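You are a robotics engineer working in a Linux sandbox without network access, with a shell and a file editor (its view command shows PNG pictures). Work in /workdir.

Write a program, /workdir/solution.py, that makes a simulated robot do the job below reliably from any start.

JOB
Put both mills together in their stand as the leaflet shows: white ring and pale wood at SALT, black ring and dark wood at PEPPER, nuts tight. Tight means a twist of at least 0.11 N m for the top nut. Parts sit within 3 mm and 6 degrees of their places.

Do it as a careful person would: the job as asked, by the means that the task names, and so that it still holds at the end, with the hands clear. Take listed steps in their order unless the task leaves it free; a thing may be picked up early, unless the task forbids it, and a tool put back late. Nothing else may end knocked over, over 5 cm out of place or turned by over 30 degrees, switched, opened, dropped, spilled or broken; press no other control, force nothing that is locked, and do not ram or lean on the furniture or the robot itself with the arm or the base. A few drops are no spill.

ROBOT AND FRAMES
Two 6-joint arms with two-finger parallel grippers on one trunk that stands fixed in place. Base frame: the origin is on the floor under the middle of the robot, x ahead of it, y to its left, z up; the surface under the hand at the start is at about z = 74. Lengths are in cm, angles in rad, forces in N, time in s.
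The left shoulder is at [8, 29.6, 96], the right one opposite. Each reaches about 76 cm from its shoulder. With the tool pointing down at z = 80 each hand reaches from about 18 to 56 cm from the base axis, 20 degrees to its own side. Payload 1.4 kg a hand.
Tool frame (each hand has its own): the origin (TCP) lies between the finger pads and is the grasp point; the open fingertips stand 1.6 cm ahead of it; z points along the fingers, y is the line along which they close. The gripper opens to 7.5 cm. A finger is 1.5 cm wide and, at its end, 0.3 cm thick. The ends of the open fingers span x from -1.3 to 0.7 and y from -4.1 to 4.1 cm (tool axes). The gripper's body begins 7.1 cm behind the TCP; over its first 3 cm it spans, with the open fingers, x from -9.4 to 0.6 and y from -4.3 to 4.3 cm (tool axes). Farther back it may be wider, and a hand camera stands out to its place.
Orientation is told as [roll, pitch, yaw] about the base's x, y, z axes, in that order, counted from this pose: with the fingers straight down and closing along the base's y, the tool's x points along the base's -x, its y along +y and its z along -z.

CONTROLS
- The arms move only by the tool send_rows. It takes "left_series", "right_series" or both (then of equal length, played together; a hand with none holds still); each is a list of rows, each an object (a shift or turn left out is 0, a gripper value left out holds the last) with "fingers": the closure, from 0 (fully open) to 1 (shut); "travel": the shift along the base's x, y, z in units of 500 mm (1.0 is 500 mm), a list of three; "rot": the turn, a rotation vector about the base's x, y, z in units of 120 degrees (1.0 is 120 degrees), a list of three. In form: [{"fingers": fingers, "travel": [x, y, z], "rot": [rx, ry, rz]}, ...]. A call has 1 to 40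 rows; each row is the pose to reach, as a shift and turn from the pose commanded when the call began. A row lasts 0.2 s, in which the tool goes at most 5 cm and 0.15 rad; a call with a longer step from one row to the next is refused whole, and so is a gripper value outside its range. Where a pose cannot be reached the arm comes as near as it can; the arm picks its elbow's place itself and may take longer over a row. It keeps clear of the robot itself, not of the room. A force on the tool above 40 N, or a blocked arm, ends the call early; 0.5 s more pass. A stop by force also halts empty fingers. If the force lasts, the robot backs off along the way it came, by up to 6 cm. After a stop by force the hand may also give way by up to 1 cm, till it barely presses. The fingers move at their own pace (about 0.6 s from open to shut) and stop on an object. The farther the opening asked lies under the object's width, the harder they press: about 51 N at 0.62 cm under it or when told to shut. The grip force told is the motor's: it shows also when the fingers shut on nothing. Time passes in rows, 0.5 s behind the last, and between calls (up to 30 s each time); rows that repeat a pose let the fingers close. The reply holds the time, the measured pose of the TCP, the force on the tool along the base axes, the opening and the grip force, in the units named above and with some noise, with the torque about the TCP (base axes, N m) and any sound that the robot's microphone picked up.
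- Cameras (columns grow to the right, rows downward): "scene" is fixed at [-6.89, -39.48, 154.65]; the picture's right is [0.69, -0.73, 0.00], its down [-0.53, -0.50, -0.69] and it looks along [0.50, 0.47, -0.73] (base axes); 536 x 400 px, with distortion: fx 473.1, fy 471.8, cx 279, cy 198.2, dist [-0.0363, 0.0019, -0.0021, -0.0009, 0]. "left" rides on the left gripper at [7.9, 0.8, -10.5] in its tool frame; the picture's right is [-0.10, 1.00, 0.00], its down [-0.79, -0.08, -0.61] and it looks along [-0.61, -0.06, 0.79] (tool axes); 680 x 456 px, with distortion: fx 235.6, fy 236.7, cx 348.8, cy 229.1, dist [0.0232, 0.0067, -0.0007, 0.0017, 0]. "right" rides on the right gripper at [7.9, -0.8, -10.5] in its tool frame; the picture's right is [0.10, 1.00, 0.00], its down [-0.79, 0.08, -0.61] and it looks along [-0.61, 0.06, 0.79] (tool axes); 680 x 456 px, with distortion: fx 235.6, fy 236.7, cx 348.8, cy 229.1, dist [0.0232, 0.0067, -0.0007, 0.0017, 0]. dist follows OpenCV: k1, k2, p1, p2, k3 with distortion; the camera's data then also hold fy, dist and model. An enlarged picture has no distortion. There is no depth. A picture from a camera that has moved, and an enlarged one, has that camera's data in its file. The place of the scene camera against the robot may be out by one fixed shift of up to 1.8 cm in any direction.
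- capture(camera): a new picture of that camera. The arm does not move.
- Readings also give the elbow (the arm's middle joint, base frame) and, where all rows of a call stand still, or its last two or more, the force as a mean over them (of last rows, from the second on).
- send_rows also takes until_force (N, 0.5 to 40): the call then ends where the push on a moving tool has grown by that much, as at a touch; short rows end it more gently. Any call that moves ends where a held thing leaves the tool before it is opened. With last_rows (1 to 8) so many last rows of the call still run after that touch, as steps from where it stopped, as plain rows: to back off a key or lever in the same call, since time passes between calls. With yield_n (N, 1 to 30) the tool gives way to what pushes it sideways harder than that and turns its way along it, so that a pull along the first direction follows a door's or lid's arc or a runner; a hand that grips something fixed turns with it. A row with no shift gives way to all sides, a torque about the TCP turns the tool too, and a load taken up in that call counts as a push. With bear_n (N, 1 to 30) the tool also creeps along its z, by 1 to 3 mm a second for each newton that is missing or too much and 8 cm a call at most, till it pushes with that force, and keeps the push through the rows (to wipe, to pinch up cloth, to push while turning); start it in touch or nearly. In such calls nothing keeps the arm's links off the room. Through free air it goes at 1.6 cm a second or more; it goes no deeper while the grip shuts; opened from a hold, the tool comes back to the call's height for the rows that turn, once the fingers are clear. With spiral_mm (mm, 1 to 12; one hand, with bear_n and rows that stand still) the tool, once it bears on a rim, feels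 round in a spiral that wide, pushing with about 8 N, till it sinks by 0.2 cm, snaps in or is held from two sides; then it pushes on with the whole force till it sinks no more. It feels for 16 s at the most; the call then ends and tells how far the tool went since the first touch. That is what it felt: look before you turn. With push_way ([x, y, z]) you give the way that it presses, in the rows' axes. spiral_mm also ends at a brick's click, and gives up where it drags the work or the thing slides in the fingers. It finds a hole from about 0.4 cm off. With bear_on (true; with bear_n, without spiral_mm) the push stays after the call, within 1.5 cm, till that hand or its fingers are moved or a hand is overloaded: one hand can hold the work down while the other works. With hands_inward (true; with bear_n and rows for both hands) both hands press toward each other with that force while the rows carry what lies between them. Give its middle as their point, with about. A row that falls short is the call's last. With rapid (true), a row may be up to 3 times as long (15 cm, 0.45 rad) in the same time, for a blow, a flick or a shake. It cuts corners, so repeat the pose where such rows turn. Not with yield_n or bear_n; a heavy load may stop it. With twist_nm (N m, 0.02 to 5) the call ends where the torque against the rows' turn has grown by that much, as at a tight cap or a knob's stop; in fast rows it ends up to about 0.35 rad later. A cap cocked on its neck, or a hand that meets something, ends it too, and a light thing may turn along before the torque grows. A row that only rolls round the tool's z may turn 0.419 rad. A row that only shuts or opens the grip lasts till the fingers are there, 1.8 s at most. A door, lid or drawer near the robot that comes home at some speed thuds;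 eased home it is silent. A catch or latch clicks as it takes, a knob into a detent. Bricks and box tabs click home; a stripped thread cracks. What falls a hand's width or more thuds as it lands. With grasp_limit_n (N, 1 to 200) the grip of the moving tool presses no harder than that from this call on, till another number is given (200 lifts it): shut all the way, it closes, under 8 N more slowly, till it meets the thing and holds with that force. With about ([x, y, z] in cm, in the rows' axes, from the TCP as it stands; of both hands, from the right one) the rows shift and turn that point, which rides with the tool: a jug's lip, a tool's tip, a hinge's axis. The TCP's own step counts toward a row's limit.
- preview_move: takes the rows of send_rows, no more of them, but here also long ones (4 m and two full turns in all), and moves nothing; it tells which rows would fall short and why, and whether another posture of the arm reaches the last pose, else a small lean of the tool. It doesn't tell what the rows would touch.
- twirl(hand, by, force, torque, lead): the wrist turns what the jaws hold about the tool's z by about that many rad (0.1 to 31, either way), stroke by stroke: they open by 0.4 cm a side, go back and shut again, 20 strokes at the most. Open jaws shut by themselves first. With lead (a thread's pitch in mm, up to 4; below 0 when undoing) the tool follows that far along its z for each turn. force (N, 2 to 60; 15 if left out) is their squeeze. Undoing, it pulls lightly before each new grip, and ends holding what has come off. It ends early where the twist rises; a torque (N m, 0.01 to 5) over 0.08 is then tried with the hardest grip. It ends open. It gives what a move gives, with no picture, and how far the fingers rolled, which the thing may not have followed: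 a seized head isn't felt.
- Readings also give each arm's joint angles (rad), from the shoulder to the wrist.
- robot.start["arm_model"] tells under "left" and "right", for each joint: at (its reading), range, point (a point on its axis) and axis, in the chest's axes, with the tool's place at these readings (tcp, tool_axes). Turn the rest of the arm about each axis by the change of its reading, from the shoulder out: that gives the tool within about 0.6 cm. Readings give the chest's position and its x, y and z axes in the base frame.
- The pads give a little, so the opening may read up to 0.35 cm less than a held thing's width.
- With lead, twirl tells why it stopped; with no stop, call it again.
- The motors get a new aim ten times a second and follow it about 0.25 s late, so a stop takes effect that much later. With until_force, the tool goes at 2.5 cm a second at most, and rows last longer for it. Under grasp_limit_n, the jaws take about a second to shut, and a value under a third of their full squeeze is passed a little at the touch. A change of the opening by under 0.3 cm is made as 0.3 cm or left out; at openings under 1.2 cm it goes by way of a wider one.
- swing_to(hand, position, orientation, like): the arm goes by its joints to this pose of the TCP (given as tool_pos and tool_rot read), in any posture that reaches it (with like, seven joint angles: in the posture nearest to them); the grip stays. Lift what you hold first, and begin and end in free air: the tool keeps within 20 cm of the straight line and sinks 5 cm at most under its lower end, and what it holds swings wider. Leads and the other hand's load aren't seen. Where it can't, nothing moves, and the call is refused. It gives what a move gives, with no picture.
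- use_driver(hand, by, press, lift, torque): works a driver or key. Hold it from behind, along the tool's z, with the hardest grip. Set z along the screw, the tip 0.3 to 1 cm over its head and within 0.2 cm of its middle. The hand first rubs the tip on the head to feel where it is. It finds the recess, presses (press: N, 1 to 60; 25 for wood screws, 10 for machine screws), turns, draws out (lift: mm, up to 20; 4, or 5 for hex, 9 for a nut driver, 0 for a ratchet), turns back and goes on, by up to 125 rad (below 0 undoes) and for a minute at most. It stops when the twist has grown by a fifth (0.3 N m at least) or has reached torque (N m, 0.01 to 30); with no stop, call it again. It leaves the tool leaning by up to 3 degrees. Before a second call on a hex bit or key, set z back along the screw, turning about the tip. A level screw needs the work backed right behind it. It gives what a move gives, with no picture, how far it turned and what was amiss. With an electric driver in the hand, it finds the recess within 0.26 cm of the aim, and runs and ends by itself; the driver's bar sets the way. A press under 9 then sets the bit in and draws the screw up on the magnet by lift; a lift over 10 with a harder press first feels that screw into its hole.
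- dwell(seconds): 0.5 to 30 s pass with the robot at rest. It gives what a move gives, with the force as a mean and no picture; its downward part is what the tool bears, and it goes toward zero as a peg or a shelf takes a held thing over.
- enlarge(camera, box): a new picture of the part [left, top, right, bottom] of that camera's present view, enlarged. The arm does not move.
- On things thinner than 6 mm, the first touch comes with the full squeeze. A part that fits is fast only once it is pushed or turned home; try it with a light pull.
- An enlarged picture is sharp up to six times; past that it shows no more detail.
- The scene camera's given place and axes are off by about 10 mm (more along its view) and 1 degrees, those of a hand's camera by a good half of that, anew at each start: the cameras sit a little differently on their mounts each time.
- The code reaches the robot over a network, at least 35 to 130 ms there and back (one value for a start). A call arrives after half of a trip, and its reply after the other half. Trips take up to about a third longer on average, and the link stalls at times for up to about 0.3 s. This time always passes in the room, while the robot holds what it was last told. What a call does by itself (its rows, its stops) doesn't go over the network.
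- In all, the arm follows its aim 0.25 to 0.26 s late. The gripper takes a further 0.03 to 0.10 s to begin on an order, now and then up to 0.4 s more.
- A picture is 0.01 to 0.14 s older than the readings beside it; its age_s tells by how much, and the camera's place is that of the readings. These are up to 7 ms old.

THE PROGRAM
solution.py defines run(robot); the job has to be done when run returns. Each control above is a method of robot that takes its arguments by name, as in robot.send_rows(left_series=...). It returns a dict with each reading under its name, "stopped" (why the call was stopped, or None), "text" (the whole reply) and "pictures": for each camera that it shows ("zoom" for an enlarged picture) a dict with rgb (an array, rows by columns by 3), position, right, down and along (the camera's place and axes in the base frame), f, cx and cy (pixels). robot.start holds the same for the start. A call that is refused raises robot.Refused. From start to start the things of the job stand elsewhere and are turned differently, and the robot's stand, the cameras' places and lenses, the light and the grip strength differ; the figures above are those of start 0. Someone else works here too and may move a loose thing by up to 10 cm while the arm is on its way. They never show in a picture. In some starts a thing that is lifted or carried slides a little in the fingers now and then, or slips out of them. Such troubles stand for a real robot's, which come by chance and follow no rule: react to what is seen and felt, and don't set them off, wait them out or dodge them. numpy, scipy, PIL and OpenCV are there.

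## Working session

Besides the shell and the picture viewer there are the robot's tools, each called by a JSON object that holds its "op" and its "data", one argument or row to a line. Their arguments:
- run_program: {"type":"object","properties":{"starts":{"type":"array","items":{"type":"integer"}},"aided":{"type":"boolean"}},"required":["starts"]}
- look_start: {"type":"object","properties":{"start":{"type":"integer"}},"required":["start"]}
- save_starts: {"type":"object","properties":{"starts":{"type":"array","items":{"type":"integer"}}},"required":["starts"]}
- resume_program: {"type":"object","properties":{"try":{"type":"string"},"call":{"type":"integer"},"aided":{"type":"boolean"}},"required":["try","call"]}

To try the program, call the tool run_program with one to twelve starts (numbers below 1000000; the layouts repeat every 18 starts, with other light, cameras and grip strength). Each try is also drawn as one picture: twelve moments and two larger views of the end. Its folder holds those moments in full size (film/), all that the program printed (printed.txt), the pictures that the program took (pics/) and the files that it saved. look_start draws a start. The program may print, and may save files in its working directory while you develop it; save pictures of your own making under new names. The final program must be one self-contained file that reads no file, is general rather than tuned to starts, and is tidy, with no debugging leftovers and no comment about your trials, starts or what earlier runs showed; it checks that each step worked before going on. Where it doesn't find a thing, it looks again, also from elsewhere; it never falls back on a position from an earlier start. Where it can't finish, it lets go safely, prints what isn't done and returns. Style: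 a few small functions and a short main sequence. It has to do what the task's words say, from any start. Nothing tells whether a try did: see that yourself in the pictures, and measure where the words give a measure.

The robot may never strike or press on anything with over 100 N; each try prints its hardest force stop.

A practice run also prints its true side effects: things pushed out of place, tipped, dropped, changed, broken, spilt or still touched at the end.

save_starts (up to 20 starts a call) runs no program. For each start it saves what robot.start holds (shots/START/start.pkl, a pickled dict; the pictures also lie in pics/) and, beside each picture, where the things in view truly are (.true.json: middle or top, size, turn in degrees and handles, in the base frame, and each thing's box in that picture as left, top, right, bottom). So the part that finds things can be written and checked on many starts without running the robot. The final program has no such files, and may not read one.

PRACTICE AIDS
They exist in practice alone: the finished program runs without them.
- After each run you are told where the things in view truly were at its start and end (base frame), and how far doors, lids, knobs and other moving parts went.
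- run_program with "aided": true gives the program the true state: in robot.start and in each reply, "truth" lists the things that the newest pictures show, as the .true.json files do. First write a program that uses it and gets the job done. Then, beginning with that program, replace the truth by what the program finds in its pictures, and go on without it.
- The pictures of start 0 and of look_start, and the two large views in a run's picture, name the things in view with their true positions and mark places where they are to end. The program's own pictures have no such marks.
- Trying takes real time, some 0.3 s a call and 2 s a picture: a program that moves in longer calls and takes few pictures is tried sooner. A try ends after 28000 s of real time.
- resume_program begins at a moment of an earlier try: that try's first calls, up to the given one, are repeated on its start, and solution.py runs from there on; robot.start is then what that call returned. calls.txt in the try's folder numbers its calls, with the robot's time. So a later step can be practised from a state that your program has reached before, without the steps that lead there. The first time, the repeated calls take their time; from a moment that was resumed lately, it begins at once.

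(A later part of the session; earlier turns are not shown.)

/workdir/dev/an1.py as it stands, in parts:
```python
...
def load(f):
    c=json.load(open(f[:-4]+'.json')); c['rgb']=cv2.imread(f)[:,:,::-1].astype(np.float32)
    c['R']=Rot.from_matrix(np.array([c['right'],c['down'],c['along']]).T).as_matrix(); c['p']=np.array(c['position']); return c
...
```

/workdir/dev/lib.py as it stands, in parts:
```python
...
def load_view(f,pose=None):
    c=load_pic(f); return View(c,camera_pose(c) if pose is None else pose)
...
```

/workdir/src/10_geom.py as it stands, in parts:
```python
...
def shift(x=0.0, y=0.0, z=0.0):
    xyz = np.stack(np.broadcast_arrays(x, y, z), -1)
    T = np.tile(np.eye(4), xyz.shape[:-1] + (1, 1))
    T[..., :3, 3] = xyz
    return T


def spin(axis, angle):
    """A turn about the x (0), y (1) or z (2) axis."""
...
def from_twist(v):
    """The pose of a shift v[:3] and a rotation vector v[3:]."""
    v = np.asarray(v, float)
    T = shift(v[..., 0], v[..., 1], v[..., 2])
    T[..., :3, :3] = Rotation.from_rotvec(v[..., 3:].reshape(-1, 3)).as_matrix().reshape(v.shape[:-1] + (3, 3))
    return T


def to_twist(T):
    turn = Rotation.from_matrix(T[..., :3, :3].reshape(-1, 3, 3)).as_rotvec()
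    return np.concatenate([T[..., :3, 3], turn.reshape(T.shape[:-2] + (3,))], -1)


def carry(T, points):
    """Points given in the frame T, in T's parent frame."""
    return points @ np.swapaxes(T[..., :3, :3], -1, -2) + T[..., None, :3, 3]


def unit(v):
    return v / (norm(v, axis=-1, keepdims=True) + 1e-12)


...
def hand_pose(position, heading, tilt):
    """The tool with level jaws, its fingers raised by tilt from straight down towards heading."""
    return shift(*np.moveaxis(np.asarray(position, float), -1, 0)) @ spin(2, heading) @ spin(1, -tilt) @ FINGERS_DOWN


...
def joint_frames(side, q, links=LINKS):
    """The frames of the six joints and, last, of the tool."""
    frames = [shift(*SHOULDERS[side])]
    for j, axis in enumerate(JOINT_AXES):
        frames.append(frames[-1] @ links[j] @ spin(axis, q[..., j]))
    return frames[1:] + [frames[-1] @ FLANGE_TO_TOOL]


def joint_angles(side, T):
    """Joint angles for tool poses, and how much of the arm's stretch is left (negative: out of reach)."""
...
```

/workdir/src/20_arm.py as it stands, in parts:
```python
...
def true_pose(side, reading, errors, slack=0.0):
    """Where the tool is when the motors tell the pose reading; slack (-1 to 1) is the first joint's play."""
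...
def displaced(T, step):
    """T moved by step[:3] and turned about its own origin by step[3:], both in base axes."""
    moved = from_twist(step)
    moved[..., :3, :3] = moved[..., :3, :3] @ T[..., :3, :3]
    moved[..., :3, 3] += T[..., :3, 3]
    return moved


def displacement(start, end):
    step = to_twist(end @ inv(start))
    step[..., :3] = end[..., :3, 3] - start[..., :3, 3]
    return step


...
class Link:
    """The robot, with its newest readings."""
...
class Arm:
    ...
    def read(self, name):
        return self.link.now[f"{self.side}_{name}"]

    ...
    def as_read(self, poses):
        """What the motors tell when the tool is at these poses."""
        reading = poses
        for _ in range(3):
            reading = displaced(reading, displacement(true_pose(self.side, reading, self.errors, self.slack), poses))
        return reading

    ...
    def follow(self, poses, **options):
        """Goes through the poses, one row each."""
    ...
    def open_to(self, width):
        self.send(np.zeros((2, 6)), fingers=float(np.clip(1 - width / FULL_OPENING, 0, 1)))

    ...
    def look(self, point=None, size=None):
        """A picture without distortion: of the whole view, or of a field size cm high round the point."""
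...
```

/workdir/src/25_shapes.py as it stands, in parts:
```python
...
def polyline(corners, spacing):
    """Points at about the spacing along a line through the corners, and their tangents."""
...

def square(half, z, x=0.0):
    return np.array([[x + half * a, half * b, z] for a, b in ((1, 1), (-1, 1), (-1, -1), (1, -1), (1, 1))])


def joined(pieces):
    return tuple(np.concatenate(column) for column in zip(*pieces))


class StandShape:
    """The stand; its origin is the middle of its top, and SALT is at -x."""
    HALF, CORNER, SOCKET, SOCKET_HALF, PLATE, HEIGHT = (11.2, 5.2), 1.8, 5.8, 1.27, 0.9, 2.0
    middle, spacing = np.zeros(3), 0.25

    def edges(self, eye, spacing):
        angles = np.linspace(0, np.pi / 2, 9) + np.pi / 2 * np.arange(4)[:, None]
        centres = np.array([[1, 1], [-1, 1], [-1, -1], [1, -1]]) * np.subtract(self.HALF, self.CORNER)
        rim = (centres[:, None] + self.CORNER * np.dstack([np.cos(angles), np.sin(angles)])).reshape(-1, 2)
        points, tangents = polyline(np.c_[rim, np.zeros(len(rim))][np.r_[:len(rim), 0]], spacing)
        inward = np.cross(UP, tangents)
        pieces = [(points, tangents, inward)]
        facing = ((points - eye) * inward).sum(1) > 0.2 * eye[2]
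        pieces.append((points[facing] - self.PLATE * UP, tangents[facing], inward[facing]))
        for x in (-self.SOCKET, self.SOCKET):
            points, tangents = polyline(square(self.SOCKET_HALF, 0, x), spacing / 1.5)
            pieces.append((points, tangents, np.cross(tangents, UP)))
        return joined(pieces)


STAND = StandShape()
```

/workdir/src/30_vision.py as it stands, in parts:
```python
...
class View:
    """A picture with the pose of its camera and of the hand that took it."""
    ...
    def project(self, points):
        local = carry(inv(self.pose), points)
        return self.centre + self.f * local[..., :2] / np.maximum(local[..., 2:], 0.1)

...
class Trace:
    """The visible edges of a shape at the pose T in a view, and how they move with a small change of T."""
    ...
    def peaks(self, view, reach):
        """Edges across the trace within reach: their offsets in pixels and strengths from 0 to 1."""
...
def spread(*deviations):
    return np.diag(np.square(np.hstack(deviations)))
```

View /workdir/tmp/a.png

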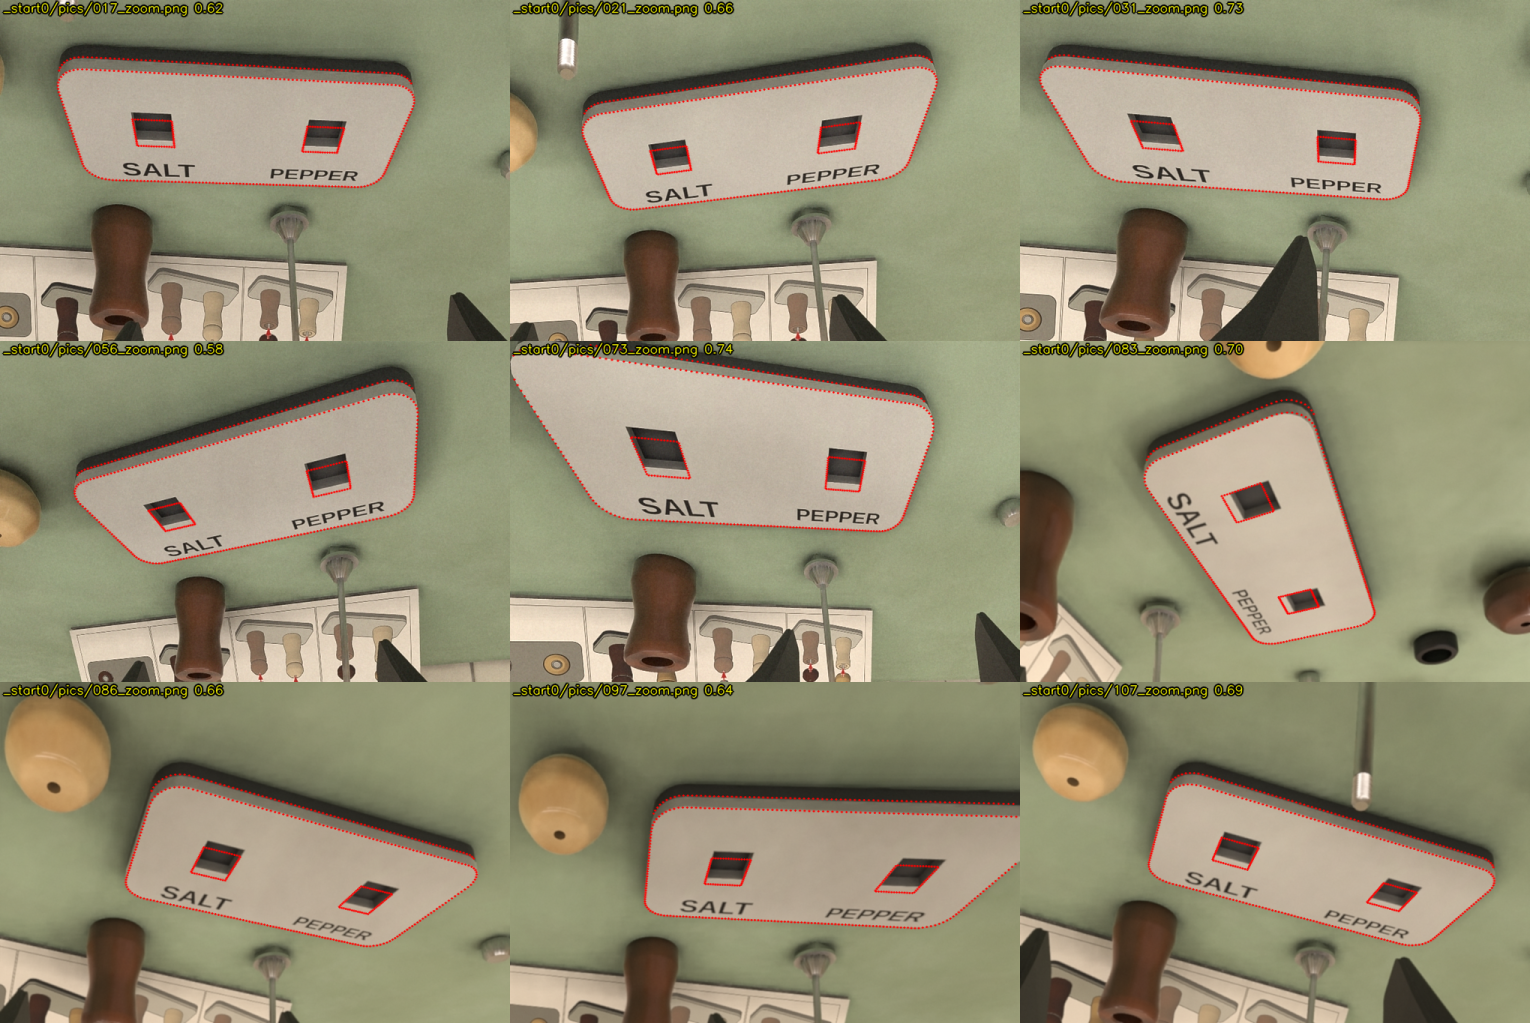

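```bash
cd /workdir && python3 - <<'E'
s=open('src/25_shapes.py').read()
s=s.replace('''def square(half, z, x=0.0):
    return np.array([[x + half * a, half * b, z] for a, b in ((1, 1), (-1, 1), (-1, -1), (1, -1), (1, 1))])''','''def square(half, centre):
    return centre + half * np.array([[1, 1, 0], [-1, 1, 0], [-1, -1, 0], [1, -1, 0], [1, 1, 0]])''')
s=s.replace("HALF, CORNER, SOCKET, SOCKET_HALF, PLATE, HEIGHT = (11.2, 5.2), 1.8, 5.8, 1.27, 0.9, 2.0","HALF, CORNER, SOCKET_HALF, PLATE, HEIGHT = (11.2, 5.2), 1.8, 1.27, 0.9, 2.0\n    SOCKETS = np.array([[-5.8, 0.6, 0], [5.8, 0.6, 0]])")
s=s.replace('''        for x in (-self.SOCKET, self.SOCKET):
            points, tangents = polyline(square(self.SOCKET_HALF, 0, x), spacing / 1.5)''','''        for socket in self.SOCKETS:
            points, tangents = polyline(square(self.SOCKET_HALF, socket), spacing / 1.5)''')
open('src/25_shapes.py','w').write(s)
E
cat >> dev/lib.py <<'E'
from scipy.spatial import cKDTree
def measured_edges(view,shape,T,width=2.0,hiders=()):
    tr=Trace(view,shape,T,hiders); where,st=tr.peaks(view,int(3*width+2))
    w=st*np.exp(-0.5*(where/width)**2); j=w.argmax(1); i=np.arange(len(j)); k=w[i,j]>0.25
    return (tr.pixels+where[i,j][:,None]*tr.normals)[k],tr.normals[k]
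def edge_res(view,shape,T,px,nn):
    eye=carry(inv(T),view.eye[None])[0]; sc=view.f/norm(eye-shape.middle)
    P,Tg,_=shape.edges(eye,1.5/sc); W=carry(T,P); u=view.project(W); a=unit(view.project(W+1e-3*Tg@T[:3,:3].T)-u); n=a[:,::-1]*[1,-1]
    f=lambda u,n:np.c_[u,4*(n[:,0]**2-n[:,1]**2),8*n[:,0]*n[:,1]]
    j=cKDTree(f(u,n)).query(f(px,nn))[1]; sg=np.sign((n[j]*nn).sum(1))
    return ((px-u[j])*n[j]).sum(1)*sg,sc
def fit_shape(make,x0,sd,obs,rounds=4,widths=(3,2,1.5,1.2)):
    """obs: list of [view,T,cov,hiders]; Schur-complement Gauss-Newton"""
    x=np.array(x0,float); x0=x.copy(); sd=np.array(sd,float)*np.ones(len(x)); T0=[o[1].copy() for o in obs]
    for w in widths:
        E=[measured_edges(o[0],make(x),o[1],w,o[3]) for o in obs]
        for it in range(2):
            H=np.diag(1/sd**2); g=-(x-x0)/sd**2; back=[]; allr=[]
            shapes=[make(x+np.eye(len(x))[k]*0.004) for k in range(len(x))]; sh=make(x)
            for o,(px,nn),t0 in zip(obs,E,T0):
                v,T,cov=o[:3]
                if len(px)<10: back.append(None); continue
                r,sc=edge_res(v,sh,T,px,nn); allr.append(r)
                A=np.stack([(edge_res(v,s,T,px,nn)[0]-r)/0.004 for s in shapes],-1); A=np.clip(A,-3*sc,3*sc)
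                B=np.stack([(edge_res(v,sh,T@from_twist(d*5e-4),px,nn)[0]-r)/5e-4 for d in np.eye(6)],-1)
                wt=1/(1+(r/(w/2))**2)/0.7**2
                Hb=(B.T*wt)@B+inv(cov); gb=-(B.T*wt)@r-inv(cov)@to_twist(inv(t0)@T); C=(A.T*wt)@B
                H+=(A.T*wt)@A-C@inv(Hb)@C.T; g+=-(A.T*wt)@r-C@inv(Hb)@gb; back.append((Hb,gb,C))
            dx=np.linalg.solve(H,g); x+=dx
            for o,b in zip(obs,back):
                if b: o[1]=o[1]@from_twist(np.linalg.solve(b[0],b[1]-b[2].T@dx))
        print('w',w,'med',np.median(abs(np.concatenate(allr))).round(3),np.round(x,3).tolist())
    print('sd',np.sqrt(np.diag(inv(H))).round(3).tolist())
    return x
E
python3 dev/t_stand.py; cat > dev/t_stand2.py <<'E'
exec(open('/workdir/dev/lib.py').read())
obs=[]
for s in (0,3,5,8):
    S,out=pickle.load(open(f'/workdir/runs/005_start{s}/fit2.pkl','rb'))
    for o in out[::4]: obs.append([load_view(o['f']),o['pose'],spread([1]*3,[.1]*3),()])
def make(x):
    s=StandShape(); s.HALF=(11.2,x[0]); s.CORNER=x[1]; s.SOCKET_HALF=x[2]; s.PLATE=x[3]; s.SOCKETS=np.array([[x[4],x[6],0],[x[5],x[6],0]]); return s
fit_shape(make,[5.2,1.8,1.27,0.9,-5.8,5.8,0.6],0.3,obs,widths=(2,1.2))
E
python3 dev/t_stand2.py
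```

```text
0 4.381444692611694 [0.97 0.88 0.98 0.99 0.81 0.81 0.96 0.99 0.81 0.99 0.99 0.98 0.98 0.99 0.98 0.8  0.88 0.88 0.87 0.97 0.87 0.98 0.81 0.78 0.96 0.98 0.81 0.91 0.98 0.8  0.93 0.9  0.77 0.99 0.97 0.68 0.96 0.96 0.92 0.76 0.92 0.95 0.93
 0.84]
3 4.130716800689697 [0.99 0.98 0.97 1.   0.9  0.97 0.99 0.99 0.97 1.   0.99 0.94 0.99 0.93 0.95 0.99 0.99 0.99 0.99 0.99 0.99 0.99 0.76 0.89 0.91 0.76 0.94 0.91 0.8  0.76 0.81 0.88 0.83 0.86 0.93 0.96 0.74 0.67 0.89 0.93 0.87 0.86 0.83
 0.93]
5 3.9978482723236084 [0.99 0.97 0.99 0.99 0.9  0.93 0.99 0.89 0.99 0.96 0.99 0.99 0.99 0.97 0.93 0.97 0.93 0.94 0.99 0.99 0.99 0.99 0.99 0.99 0.99 0.77 0.98 0.99 0.88 0.99 0.97 0.98 0.97 0.99 0.99 0.96 0.95 0.99 0.91 0.83 0.99 0.99 0.97
 0.99]
8 4.151721954345703 [0.98 0.97 0.92 0.98 0.94 0.93 0.99 0.98 0.98 0.99 0.88 0.9  0.99 0.96 0.98 0.97 0.99 0.99 0.95 0.99 0.93 0.92 0.93 0.91 0.94 0.87 0.98 0.82 0.98 0.93 0.98 0.98 0.92 0.91 0.89 0.95 0.96 0.98 0.91 0.82 0.93 0.87 0.96
 0.97]
w 2 med 0.073 [5.2, 1.837, 1.266, 0.763, -5.797, 5.805, 0.598]
w 1.2 med 0.058 [5.2, 1.838, 1.266, 0.762, -5.797, 5.805, 0.599]
sd [0.002, 0.003, 0.001, 0.001, 0.002, 0.002, 0.001]
```

```bash
cd /workdir && python3 - <<'E'
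s=open('src/25_shapes.py').read()
s=s.replace("(11.2, 5.2), 1.8, 1.27, 0.9, 2.0","(11.2, 5.2), 1.84, 1.266, 0.76, 2.0")
s=s.replace('''STAND = StandShape()
''','''class Fingers:
    """The two fingers in the tool's frame: wedges whose flat inner faces are width apart."""
    FRONT, TIP, BASE = 0.62, 1.6, -6.3
    BACK = np.array([[-0.55, 1.55], [-2.1, -0.2], [-9.4, -5.3], [-9.4, -6.3]])
    THICKNESS = np.array([[0.275, 1.6], [0.735, -1.0], [2.4, -5.8]])
    middle, spacing = np.zeros(3), 0.05

    def __init__(self, width):
        self.half = width / 2

    def back(self, z):
        return np.interp(-z, -self.BACK[:, 1], self.BACK[:, 0])

    def thickness(self, z):
        return np.interp(-z, -self.THICKNESS[:, 1], self.THICKNESS[:, 0])

    def edges(self, eye, spacing):
        pieces = []
        for side in (-1, 1):
            outer = [[self.FRONT, side * (self.half + self.thickness(z)), z] for z in (1.3, -0.8)]
            inner = [[self.back(z), side * self.half, z] for z in (1.35, -0.1)]
            tip = [[x, side * self.half, self.TIP] for x in (0.3, -0.4)]
            end = [[self.FRONT - 0.05, side * (self.half + y), self.TIP] for y in (0.06, 0.22)]
            for line, brighter in ((outer, (0, side, 0)), (inner, (0, -side, 0)), (tip, UP), (end, UP)):
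                points, tangents = polyline(line, spacing / (3 if line is end else 1))
                pieces.append((points, tangents, np.tile(brighter, (len(points), 1))))
        return joined(pieces)

    def hides(self, eye, points, margin):
        way = points[:, None] + unit(eye - points)[:, None] * np.r_[0:4:0.12, 4:30:0.4][:, None]
        x, y, z = np.moveaxis(way, -1, 0)
        finger = (abs(y) > self.half - margin) & (abs(y) < self.half + self.thickness(z) + margin)
        body = (abs(y) < 4.6) & (z < self.BASE)
        return ((finger | body) & (z < self.TIP + margin) & (z > -20)
                & (x < self.FRONT + margin) & (x > self.back(z) - margin)).any(1)


class Turned:
    """A body of revolution. Its profile runs (radius, height) from the foot up the outside to the top;
    creases are the numbers of the profile's corners that show as a line against the body itself."""
    spacing = 0.04

    def __init__(self, profile, creases=(), bore=0.0):
        self.profile, self.creases, self.bore = np.array(profile, float), creases, bore
        self.radius, self.height = self.profile.max(0)
        self.middle = UP * self.height / 2

    def hides(self, eye, points, margin):
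        rays = unit(eye - points)
        nearest = ((self.middle - points) * rays).sum(1, keepdims=True)
        steps = np.maximum(nearest + np.linspace(-1, 1, 90) * np.hypot(self.radius, self.height / 2), 0.05)
        x, y, z = np.moveaxis(points[:, None] + rays[:, None] * steps[..., None], -1, 0)
        radius = np.interp(z, self.profile[:, 1], self.profile[:, 0])
        return ((z > -margin) & (z < self.height + margin) & (np.hypot(x, y) < radius + margin)).any(1)

    def edges(self, eye, spacing):
        corners = np.vstack([[0, 0], self.profile, [0, self.height]])
        normals = unit(np.diff(corners, axis=0))[:, ::-1] * [1, -1]
        distance, bearing = np.hypot(*eye[:2]), np.arctan2(eye[1], eye[0])

        def faces_eye(k, angles):
            return (normals[k, 0] * (distance * np.cos(angles - bearing) - corners[k, 0])
                    + normals[k, 1] * (eye[2] - corners[k, 1])) > 0

        def circle(radius, z):
            angles = np.linspace(0, 2 * np.pi, int(2 * np.pi * radius / spacing) + 4, endpoint=False)
            outward = np.c_[np.cos(angles), np.sin(angles), 0 * angles]
            return angles, radius * outward + z * UP, np.cross(UP, outward)

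        pieces = []
        for k in range(1, len(corners) - 1):
            angles, points, tangents = circle(*corners[k])
            below, above = faces_eye(k - 1, angles), faces_eye(k, angles)
            keep = (below != above) | (below & above & (k - 1 in self.creases))
            pieces.append((points[keep], tangents[keep]))
            if abs(normals[k, 0]) > 0.05:
                cosine = (corners[k, 0] - normals[k, 1] / normals[k, 0] * (eye[2] - corners[k, 1])) / distance
                for angle in bearing + np.array([-1, 1]) * np.arccos(cosine) if abs(cosine) < 1 else ():
                    ends = corners[k:k + 2, [0, 0, 1]] * [np.cos(angle), np.sin(angle), 1]
                    pieces.append(polyline(ends, spacing))
        if self.bore and eye[2] > self.height + 0.1 * distance:
            pieces.append(circle(self.bore, self.height)[1:])
        points, tangents = joined(pieces)
        keep = ~self.hides(eye, points, -0.02)
        return points[keep], tangents[keep], np.zeros((keep.sum(), 3))


STAND = StandShape()
SPINDLE = Turned([(1.3, 0.0), (1.3, 0.9), (1.75, 0.9), (1.75, 1.3), (1.25, 1.3), (1.25, 1.6), (0.6, 2.9), (0.3, 2.9), (0.3, 15.1), (0.2, 15.2)])
RING = Turned([(1.9, 0.0), (1.9, 1.6)], creases=(1,), bore=1.35)
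BARREL = Turned([(2.7, 0.0), (2.7, 1.8), (2.35, 3.8), (2.15, 5.7), (2.3, 7.5), (2.5, 9.0), (2.35, 9.8)], bore=1.2)
HEAD = Turned([(1.15, 0.0), (1.15, 0.6), (2.0, 0.6), (2.6, 1.55), (2.6, 3.0), (1.5, 4.4)], bore=0.35)
NUT = Turned([(1.08, 0.0), (1.08, 1.3), (0.83, 1.8)], creases=(2,))
''')
open('src/25_shapes.py','w').write(s)
E
cat > src/40_calib.py <<'E'


# ---------------------------------------------------------------- calibration

def adjoint(T):
    """Maps a small twist in the frame T to the same motion in T's parent frame."""
    R, p = T[:3, :3], T[:3, 3]
    return np.block([[R, np.cross(p, R.T).T], [np.zeros((3, 3)), R]])


def jacobian(function, x, step=1e-4):
    here = function(x)
    return np.stack([(function(x + step * d) - here) / step for d in np.eye(len(x))], -1)


def measure_mount(arm):
    """Finds how the camera sits on the hand from its pictures of the fingers."""
    turn = adjoint(shift(*arm.mount[:3, 3]))
    cov = turn @ spread([0.4] * 3, [0.01] * 3) @ turn.T
    for width in (2.6, 6.0, 4.0):
        arm.open_to(width)
        view = arm.look(carry(arm.pose, np.array([[-0.3, 0, 0.6]]))[0], 0.67 * (width + 3.5))
        fit = Fit(view, Fingers(arm.width), view.tool, cov)
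        if fit.quality > 0.6:
            arm.mount = inv(fit.pose) @ view.pose
            cov = fit.cov + spread([0.02] * 3, [0.001] * 3)


class Calibration:
    """Works out the errors of both arms' readings, and where the stand is, from pictures of the stand."""
    NOISE = spread([0.03] * 3, [0.0008] * 3)

    def __init__(self, arms, stand):
        self.arms, self.sights = arms, []
        self.mean = np.r_[stand, ERROR_MEAN, ERROR_MEAN]
        self.deviation = np.r_[2.0, 2.0, 0.08, ERROR_SPREAD, ERROR_SPREAD]
        self.x, self.cov = self.mean.copy(), spread(self.deviation)

    def errors(self, x, side):
        return x[3:].reshape(2, -1)[int(side == "right")]

    def stand(self, x=None):
        x = self.x if x is None else x
        return shift(x[0], x[1], TABLE + STAND.HEIGHT) @ spin(2, x[2])

    def stand_from_tool(self, x, side, reading, slack):
        return inv(true_pose(side, reading, self.errors(x, side), slack)) @ self.stand(x)

    def observe(self, arm):
        """Takes one more picture of the stand into account; tells whether the stand was where it should be."""
        view = arm.look(self.stand()[:3, 3], 19)
        expected = inv(view.tool) @ self.stand()
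        slope = jacobian(lambda x: to_twist(inv(expected) @ self.stand_from_tool(x, arm.side, view.reading, view.slack)),
                         self.x)
        noise = adjoint(inv(expected)) @ self.NOISE @ adjoint(inv(expected)).T
        hiders = [(Fingers(view.width), view.tool)]
        fit = Fit(view, STAND, self.stand(), slope @ self.cov @ slope.T + 9 * noise, hiders)
        fit = Fit(view, STAND, fit.pose, spread([0.15] * 3, [0.015] * 3), hiders)
        if fit.quality < 0.72 or fit.visible < 0.6:
            return False
        whiten = inv(np.linalg.cholesky(fit.cov + noise))
        self.sights.append((arm.side, view.reading, view.slack, inv(fit.pose) @ view.tool, whiten))
        self.solve()
        return True

    def solve(self):
        groups = [(side, *map(np.array, zip(*[s[1:] for s in self.sights if s[0] == side])))
                  for side in {s[0] for s in self.sights}]

        def misfit(z):
            x = self.mean + z * self.deviation
            rows = [np.einsum("nij,nj->ni", whiten, to_twist(seen @ self.stand_from_tool(x, side, reading, slack)))
                    for side, reading, slack, seen, whiten in groups]
            return np.r_[np.concatenate(rows).ravel(), z]

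        result = least_squares(misfit, (self.x - self.mean) / self.deviation, loss="soft_l1", f_scale=2.5, max_nfev=6)
        self.x = self.mean + result.x * self.deviation
        self.cov = inv(result.jac.T @ result.jac) * np.outer(self.deviation, self.deviation)
        for arm in self.arms:
            arm.errors = self.errors(self.x, arm.side)
E
cat > src/50_plan.py <<'E'


# ---------------------------------------------------------------- keeping clear of things

def grid(*axes):
    return np.stack(np.meshgrid(*axes, indexing="ij"), -1).reshape(-1, len(axes))


def hand_balls(width):
    """Balls (x, y, z, radius in the tool's frame) that cover the fingers, the gripper's body and the camera."""
    fingers, balls = Fingers(width), []
    for z in (1.45, 0.4, -0.8, -2.0, -3.3, -4.6, -5.8):
        back, thickness = fingers.back(z), fingers.thickness(z)
        faces = fingers.half + np.array([0.15, thickness - 0.15] if thickness > 0.6 else [thickness / 2])
        balls.append(grid(np.linspace(0.47, back + 0.15, int(2 - back / 1.4)), np.r_[faces, -faces], [z], [0.15]))
    balls += [grid(np.linspace(-9, 0.2, 7), np.linspace(-4.2, 4.2, 7), [-6.7], [0.4]),
              grid(np.linspace(-8.2, -0.6, 3), np.linspace(-3.2, 3.2, 3), [-8.6], [1.6]),
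              grid([-4.39], [0], [-12.5, -15.5, -18.5], [3.6]),
              grid([0.5, 2.5, 4.5, 6.5], [0], [-11.7], [1.1]),
              grid([8.6], [-0.8, 0.8], [-11.4], [1.6])]
    return np.vstack(balls)


def arm_balls(side, q):
    """Balls along the forearm and the wrist."""
    elbow, wrist, swivel = (frame[..., None, :3, 3] for frame in joint_frames(side, q)[2:5])
    centres = np.concatenate([elbow + (wrist - elbow) * np.linspace(0, 1, 6)[:, None], swivel], -2)
    return np.concatenate([centres, np.full(centres.shape[:-1] + (1,), 4.5)], -1)


def placed_balls(poses, balls):
    centres = carry(poses, balls[:, :3])
    return np.concatenate([centres, np.broadcast_to(balls[:, 3:], centres.shape[:-1] + (1,))], -1)


def block(T, half):
    """A box about the pose T as planes (outward normal, distance)."""
    normals = np.vstack([T[:3, :3].T, -T[:3, :3].T])
    return np.c_[normals, normals @ T[:3, 3] + np.r_[half, half]]


BEAM = block(shift(4.75, 0, 81), (11.75, 45.5, 7))


class Obstacles:
    """Upright posts (x, y, radius, top), convex blocks, balls and the table."""

    def __init__(self, posts, blocks, balls):
        self.posts, self.blocks, self.balls = np.reshape(posts, (-1, 4)), blocks, np.reshape(balls, (-1, 4))

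    def distance(self, balls):
        """The least gap for each set of balls. The table is known so well that its gap counts threefold."""
        centres, radii = balls[..., :3].astype(np.float32), balls[..., 3]
        gap = np.full(radii.shape, np.inf)
        for x, y, radius, top in self.posts:
            beside, above = np.hypot(centres[..., 0] - x, centres[..., 1] - y) - radius, centres[..., 2] - top
            gap = np.minimum(gap, np.where((beside > 0) & (above > 0), np.hypot(beside, above), np.maximum(beside, above)))
        for planes in self.blocks:
            gap = np.minimum(gap, (centres @ planes[:, :3].T - planes[:, 3]).max(-1))
        low, high = centres.reshape(-1, 3).min(0), centres.reshape(-1, 3).max(0)
        for ball in self.balls:
            if norm(np.clip(ball[:3], low, high) - ball[:3]) < ball[3] + 12:
                gap = np.minimum(gap, norm(centres - ball[:3], axis=-1) - ball[3])
        return np.minimum(gap - radii, 3 * (centres[..., 2] - radii - TABLE)).min(-1)


def joint_room(arm, poses):
    """Joint angles for the poses, and how far these are from the arm's limits (about in cm; negative: beyond)."""
    q, stretch = joint_angles(arm.side, arm.as_read(poses))
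    return q, np.minimum(stretch - 0.3, 15 * (np.minimum(q - JOINT_LOW, JOINT_HIGH - q).min(-1) - 0.04))


def clearance(arm, poses, balls, obstacles, q=None):
    q = joint_angles(arm.side, poses)[0] if q is None else q
    return obstacles.distance(np.concatenate([placed_balls(poses, balls), arm_balls(arm.side, q)], -2))


def swing(arm, start, end, step=1.5):
    """Poses from start (left out) to end with the joints turning evenly."""
    q = joint_angles(arm.side, arm.as_read(np.array([start, end])))[0]
    fine = q[0] + np.linspace(0, 1, 13)[:, None] * (q[1] - q[0])
    tools = joint_frames(arm.side, fine)[-1]
    legs = displacement(tools[:-1], tools[1:])
    count = int(12 * max(norm(legs[:, :3], axis=1).max() / step, norm(legs[:, 3:], axis=1).max() / (0.035 * step))) + 1
    q = q[0] + np.linspace(0, 1, count + 1)[1:, None] * (q[1] - q[0])
    return true_pose(arm.side, joint_frames(arm.side, q)[-1], arm.errors, arm.slack)


def stopovers(arm, T):
    """The pose T and poses in reach above it and towards the shoulder."""
    back = unit((SHOULDERS[arm.side] - T[:3, 3]) * [1, 1, 0])
    heights = [T[2, 3] + 5] + [z for z in (92, 98, 104, 110) if z > T[2, 3] + 7]
    steps = np.array([np.r_[back * pull + UP * (z - T[2, 3]), 0, 0, 0] for z in heights for pull in (0, 5, 12, 22)])
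    poses = displaced(T, steps)
    return [T, *poses[joint_room(arm, poses)[1] > 0]]


def find_way(arm, goal, balls, obstacles):
    """A clear way from the tool's pose to the goal as a list of corners, or None."""
    start = arm.pose
    ends = np.array([start, goal])
    at_ends, known = clearance(arm, ends, balls, obstacles), {}
    outs, ins = stopovers(arm, start), stopovers(arm, goal)

    def is_clear(a, b, margin):
        key = (a.tobytes(), b.tobytes())
        if key not in known:
            poses = swing(arm, a, b)
            away = norm(poses[:, None, :3, 3] - ends[:, :3, 3], axis=-1)
            known[key] = clearance(arm, poses, balls, obstacles), (at_ends - 0.25 + 0.1 * away).min(1)
        gaps, near_ends = known[key]
        return np.all(gaps >= np.minimum(margin, near_ends))

    ways = sorted(([start, a, b, goal] for a in outs for b in ins),
                  key=lambda way: norm(np.diff([T[:3, 3] for T in way], axis=0), axis=1).sum())
    for margin in (3.0, 1.2):
        for way in ways:
            if all(is_clear(way[k], way[k + 1], margin) for k in (0, 2, 1)):
                return [T for k, T in enumerate(way) if k == 0 or T is not way[k - 1]]
    return None


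def travel(arm, goal, balls, obstacles):
    """Goes to the goal round the obstacles; tells whether it got there."""
    way = find_way(arm, goal, balls, obstacles)
    if way is None:
        return False
    legs = [swing(arm, a, b, 3.0 if norm(a[:3, 3] - b[:3, 3]) > 12 else 2.0) for a, b in zip(way, way[1:])]
    return not arm.follow(np.concatenate([np.concatenate([leg, leg[-1:]]) for leg in legs])[:-1])
E
cat > build.sh <<'E'
#!/bin/bash
# ./build.sh            -> final solution ; ./build.sh dev/a.py dev/b.py -> dev build with extras appended
cd /workdir; cat src/*.py "$@" > solution.py; python3 -m py_compile solution.py && wc -l solution.py
E
chmod +x build.sh; sed -n 1,200p runs/006_start0/calls.txt | head -12; tail -c 1500 runs/004_start0/printed.txt
```

```text
1 1.6 s send_rows
2 2.3 s send_rows
3 5.7 s send_rows
4 6.4 s send_rows
5 6.5 s capture
6 7.4 s send_rows
7 8.2 s send_rows
8 9.6 s send_rows
9 10.5 s send_rows
10 10.5 s capture
11 10.6 s enlarge
12 10.6 s enlarge
barrel', [45.5, 7.3, 96.3], 16), ('mill barrel', [68.7, 8.8, 78.9], 0)] [46.25  4.37 98.23]
nut at         t=104.7 p=[55.05, 39.48, 75.87] rot=[ 0.   -9.63 11.  ] F=[-4.6, -1.3, 1.1] T=[0.05, 0.02, 0.01] w=7.5 g=0.1 stop=None
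nut grip       t=109.7 p=[55.25, 39.52, 75.86] rot=[-0.11 -9.91 11.12] F=[-3.9, -0.6, 1.2] T=[0.03, -0.02, -0.03] w=2.08 g=13.7 stop=None
[('top nut', [55.0, 39.2, 79.5], 3)]
show           t=116.3 p=[45.82, 8.2, 100.18] rot=[  0.   -39.94 -60.22] F=[-1.2, 1.0, -0.5] T=[0.0, 0.05, 0.04] w=2.08 g=13.0 stop=None
show           t=118.8 p=[46.03, 7.91, 100.17] rot=[  0.57 -65.2  -91.1 ] F=[-2.8, -1.1, -2.4] T=[0.06, -0.05, 0.04] w=2.08 g=13.0 stop=None
[('top nut', [45.7, 6.9, 99.2], 52)] [46.02  7.09 99.6 ]
spindle at     t=139.9 p=[34.01, 9.83, 85.68] rot=[  0.17   0.69 -35.98] F=[-2.3, 2.3, -0.2] T=[0.0, -0.04, -0.03] w=7.5 g=0.0 stop=None
spindle grip   t=145.9 p=[34.01, 9.69, 85.78] rot=[ -0.11   0.52 -36.21] F=[-0.1, -0.1, 0.4] T=[0.02, 0.04, 0.02] w=0.55 g=16.2 stop=None
[('mill spindle', [34.8, 9.4, 86.9], 3), ('mill spindle', [65.5, 23.5, 81.6], 0)]
show           t=150.6 p=[45.96, 7.99, 106.04] rot=[ -0.4  -29.91 -59.93] F=[-4.0, 2.3, -5.4] T=[0.04, -0.01, 0.02] w=0.55 g=16.0 stop=None
show           t=153.3 p=[46.0, 8.04, 105.59] rot=[ -0.97 -64.8  -89.09] F=[0.5, 0.3, 1.4] T=[0.1, -0.01, 0.03] w=0.55 g=15.4 stop=None
[('mill spindle', [45.7, 4.2, 103.3], 62), ('mill spindle', [65.5, 23.5, 81.6], 0)] [ 45.97  -1.01 101.33]
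real 151.77259397506714
```

```bash
cd /workdir && cat >> src/40_calib.py <<'E'


def calibration_poses(arm, stand, count):
    """Poses high over the table that show the stand, in postures as different as can be."""
    heading = np.arctan2(*(stand - SHOULDERS[arm.side])[1::-1])
    turn, reach, z, aim, tilt, roll = np.random.default_rng(0).uniform(
        [-0.35, 25, 95, -1.0, -0.1, -0.2], [0.35, 58, 102, 1.0, 0.8, 0.2], (4000, 6)).T
    places = np.c_[SHOULDERS[arm.side][:2] + reach[:, None] * np.c_[np.cos(heading + turn), np.sin(heading + turn)], z]
    poses = hand_pose(places, heading + turn + aim, tilt) @ spin(2, roll)
    q, room = joint_room(arm, poses)
    x, y, depth = carry(inv(poses @ arm.mount), stand[None])[:, 0].T
    good = (room > 1) & (abs(x / depth) < 0.6) & (abs(y / depth + 0.48) < 0.2) & (depth > 0)
    good &= (poses @ arm.mount)[:, 2, 3] - stand[2] > 0.55 * depth
    poses, q = poses[good], q[good] * [2, 1, 1, 1, 1, 0.7]
    chosen = [norm(q - q.mean(0), axis=1).argmin()]
    while len(chosen) < count:
        chosen.append(norm(q[:, None] - q[chosen], axis=-1).min(1).argmax())
    return poses[chosen]
E
cat > dev/hooks.py <<'E'


# ======================= dev hooks
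import pickle, time, traceback
np.set_printoptions(precision=2, suppress=True, linewidth=220)
LOG = []; _T0 = time.time(); _N = {'pic': 0, 'call': 0}; _LINK = []
_TXT = open('log.txt', 'w')
def dbg(*a):
    t = _LINK[0].now['clock'] if _LINK else 0
    print(f"[{_N['call']:4d} p{_N['pic']:3d} {t:6.1f}]", *a, file=_TXT, flush=True)
def save_log(): pickle.dump(LOG, open('log.pkl', 'wb'))
_call = Link.call
def call(self, control, **a):
    if not _LINK: _LINK.append(self)
    r = _call(self, control, **a); _N['call'] += 1
    if control in ('enlarge', 'capture'): _N['pic'] += 1
    LOG.append(dict(kind='call', n=_N['call'], control=control, opts={k: v for k, v in a.items() if 'series' not in k},
                    now={k: v for k, v in r.items() if k not in ('pictures', 'arm_model')}))
    if r['stopped']: dbg('STOPPED', control, r['stopped'])
    for line in r['text'].split('\n'):
        if any(w in line.lower() for w in ('sound', 'thud', 'crack', 'click', 'short')): dbg('TEXT', line[:200])
    return r
Link.call = call
_view = View.__init__
def view_init(self, picture, pose, arm=None):
    _view(self, picture, pose, arm); self.index = _N['pic'] - 1
    LOG.append(dict(kind='view', index=self.index, pose=pose, truth=_LINK[0].now.get('truth') if _LINK else None,
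                    **{k: getattr(self, k, None) for k in ('side', 'reading', 'slack', 'tool', 'width')}))
View.__init__ = view_init
def shape_name(s):
    if isinstance(s, Fingers): return ('Fingers', 2 * s.half)
    for k, v in globals().items():
        if v is s and k.isupper(): return k
    return None
_fit = Fit.__init__
def fit_init(self, view, shape, T, cov, hiders=()):
    _fit(self, view, shape, T, cov, hiders)
    LOG.append(dict(kind='fit', index=view.index, cam=view.pose, shape=shape_name(shape), T=T, cov=cov, hiders=[(shape_name(h), p) for h, p in hiders],
                    pose=self.pose, post=self.cov, quality=self.quality, visible=self.visible))
Fit.__init__ = fit_init
def truth(word):
    return [t for t in (_LINK[0].now.get('truth') or []) if word in t['name']]
def guarded(f):
    def run(robot):
        try: f(robot)
        except Exception: dbg(traceback.format_exc()); print(traceback.format_exc()[-600:])
        finally: save_log(); dbg('real', time.time() - _T0)
    return run
E
cat > dev/e6.py <<'E'
def polar(side, heading, reach, z, aim, tilt):
    s = 1 if side == 'left' else -1
    h = s * rad(heading)
    return hand_pose([6 + reach * np.cos(h), 30 * s + reach * np.sin(h), z], h + s * rad(aim), rad(tilt))
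@guarded
def run(robot):
    link = Link(robot); _LINK.append(link); arms = [Arm(link, s) for s in ('left', 'right')]
    st = truth('stand')[0]
    sky = Obstacles([], [block(shift(50, 0, 74), (80, 100, 16))], [])
    def go(arm, T):
        if not travel(arm, T, hand_balls(7.5), sky): dbg('no way', T[:3, 3])
    for arm in arms: go(arm, polar(arm.side, 40, 30, 99, 0, 5))
    for arm in arms:
        go(arm, polar(arm.side, 0, 34, 98, 0, 0))
        measure_mount(arm); dbg(arm.side, 'mount', to_twist(arm.mount @ inv(arm.given_mount)), arm.mount[:3, 3] - arm.given_mount[:3, 3])
        arm.open_to(0)
        for heading, reach, z, tilt in ((-40, 32, 100, 0), (-32, 48, 101, 20), (0, 48, 101, 20), (5, 28, 100, -4), (32, 48, 101, 20), (50, 28, 100, -4)):
            go(arm, polar(arm.side, heading, reach, z, 0, tilt))
            for box in ([20, 0, 390, 248], [300, 0, 670, 248]):
                View(link.call('enlarge', camera=arm.side, box=box)['pictures']['zoom'], arm.pose @ arm.mount, arm); LOG[-1]['tag'] = 'survey'
        go(arm, polar(arm.side, 40, 30, 99, 0, 5))
    cal = Calibration(arms, [*st['centre'][:2], rad(st['yaw'])]); cal.deviation[:3] = [.03, .03, .005]; cal.cov = spread(cal.deviation)
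    for arm in arms:
        for T in calibration_poses(arm, cal.stand()[:3, 3], 12):
            go(arm, T); before = arm.pose; ok = cal.observe(arm)
            d = displacement(before, arm.pose); f = [e for e in LOG if e['kind'] == 'fit'][-1]
            dbg(arm.side, ok, 'q %.2f vis %.2f' % (f['quality'], f['visible']), 'innov mm', to_twist(inv(before) @ f['pose'] @ inv(cal.stand()) @ arm.pose)[:3] * 10, d[:3] * 10, np.degrees(d[3:]))
        dbg(arm.errors[:3], np.degrees(arm.errors[3:16]), arm.errors[16:19], np.degrees(arm.errors[19:]))
        go(arm, polar(arm.side, 40, 30, 99, 0, 5))
    LOG.append(dict(kind='cal', x=cal.x, cov=cal.cov, sights=cal.sights, mounts={a.side: (a.mount, a.given_mount) for a in arms}))
E
cat > dev/fake.py <<'E'
"""Kinematic stand-in for the robot: checks that a program runs (no physics, blank pictures)."""
import pickle,json,numpy as np,sys,os
from scipy.spatial.transform import Rotation as Rot
class Fake:
    class Refused(Exception): pass
    def __init__(s,n):
        s.start=pickle.load(open(f'/workdir/shots/{n}/start.pkl','rb')); s.start['truth']=json.load(open(f'/workdir/shots/{n}/pics/000_scene.true.json'))['things']
        s.r={k:v for k,v in s.start.items() if k!='pictures'}
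    def send_rows(s,left_series=None,right_series=None,**k):
        for h,rows in (('left',left_series),('right',right_series)):
            if not rows: continue
            assert len(rows)<=40
            t=np.array([[0]*3]+[r['travel'] for r in rows])*50; w=Rot.from_rotvec(np.array([[0]*3]+[r['rot'] for r in rows])*np.radians(120))
            assert np.linalg.norm(np.diff(t,axis=0),axis=1).max()<5 and (w[1:]*w[:-1].inv()).magnitude().max()<0.15
            s.r[h+'_tool_pos']=list(s.r[h+'_tool_pos']+t[-1]); s.r[h+'_tool_rot']=list((w[-1]*Rot.from_euler('xyz',s.r[h+'_tool_rot'])).as_euler('xyz'))
            if 'fingers' in rows[-1]: s.r[h+'_width']=7.5*(1-rows[-1]['fingers'])
            s.r['clock']+=0.2*len(rows)+.5
        return dict(s.r,pictures={})
    def enlarge(s,camera,box):
        p=dict(s.start['pictures'][camera]); z=680/(box[2]-box[0]); p.update(f=p['f']*z,cx=(p['cx']-box[0])*z,cy=(p['cy']-box[1])*z)
        return dict(s.r,pictures={'zoom':p})
    def dwell(s,seconds): return dict(s.r,pictures={})
os.makedirs('/workdir/tmp/fake',exist_ok=True); os.chdir('/workdir/tmp/fake')
g={}; exec(compile(open('/workdir/solution.py').read(),'solution.py','exec'),g); g['run'](Fake(int(sys.argv[1])))
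E
./build.sh dev/hooks.py dev/e6.py && time python3 dev/fake.py 0; tail -8 tmp/fake/log.txt | cut -c1-200; grep -c "no way" tmp/fake/log.txt
```

```text
839 solution.py
[  95 p 49  114.8] right False q 0.13 vis 0.78 innov mm [ 9.55 40.64 12.34] [0. 0. 0.] [ 0.  0. -0.]
[  97 p 50  117.5] right False q 0.14 vis 1.00 innov mm [-13.15  -8.41   5.41] [0. 0. 0.] [-0. -0. -0.]
[  99 p 51  120.6] right False q 0.10 vis 1.00 innov mm [-10.97 -17.96   2.83] [0. 0. 0.] [-0.  0. -0.]
[ 101 p 52  123.3] right False q 0.08 vis 0.94 innov mm [ 4.58  2.61 -5.99] [0. 0. 0.] [ 0.  0. -0.]
[ 103 p 53  126.0] right False q 0.13 vis 0.82 innov mm [-12.04  35.63  -4.59] [0. 0. 0.] [ 0. -0.  0.]
[ 105 p 54  127.5] right False q 0.11 vis 0.76 innov mm [ -3.35  55.85 -12.04] [0. 0. 0.] [-0.  0.  0.]
[ 105 p 54  127.5] [0. 0. 0.] [ 0.    0.    0.    0.    0.    0.    0.    0.    0.   -0.4   0.   -0.23 -0.4 ] [0. 0. 0.] [0. 0. 0.]
[ 106 p 54  132.8] real 4.146665096282959
0
real	0m4.529s
user	0m4.220s
sys	0m0.432s
```

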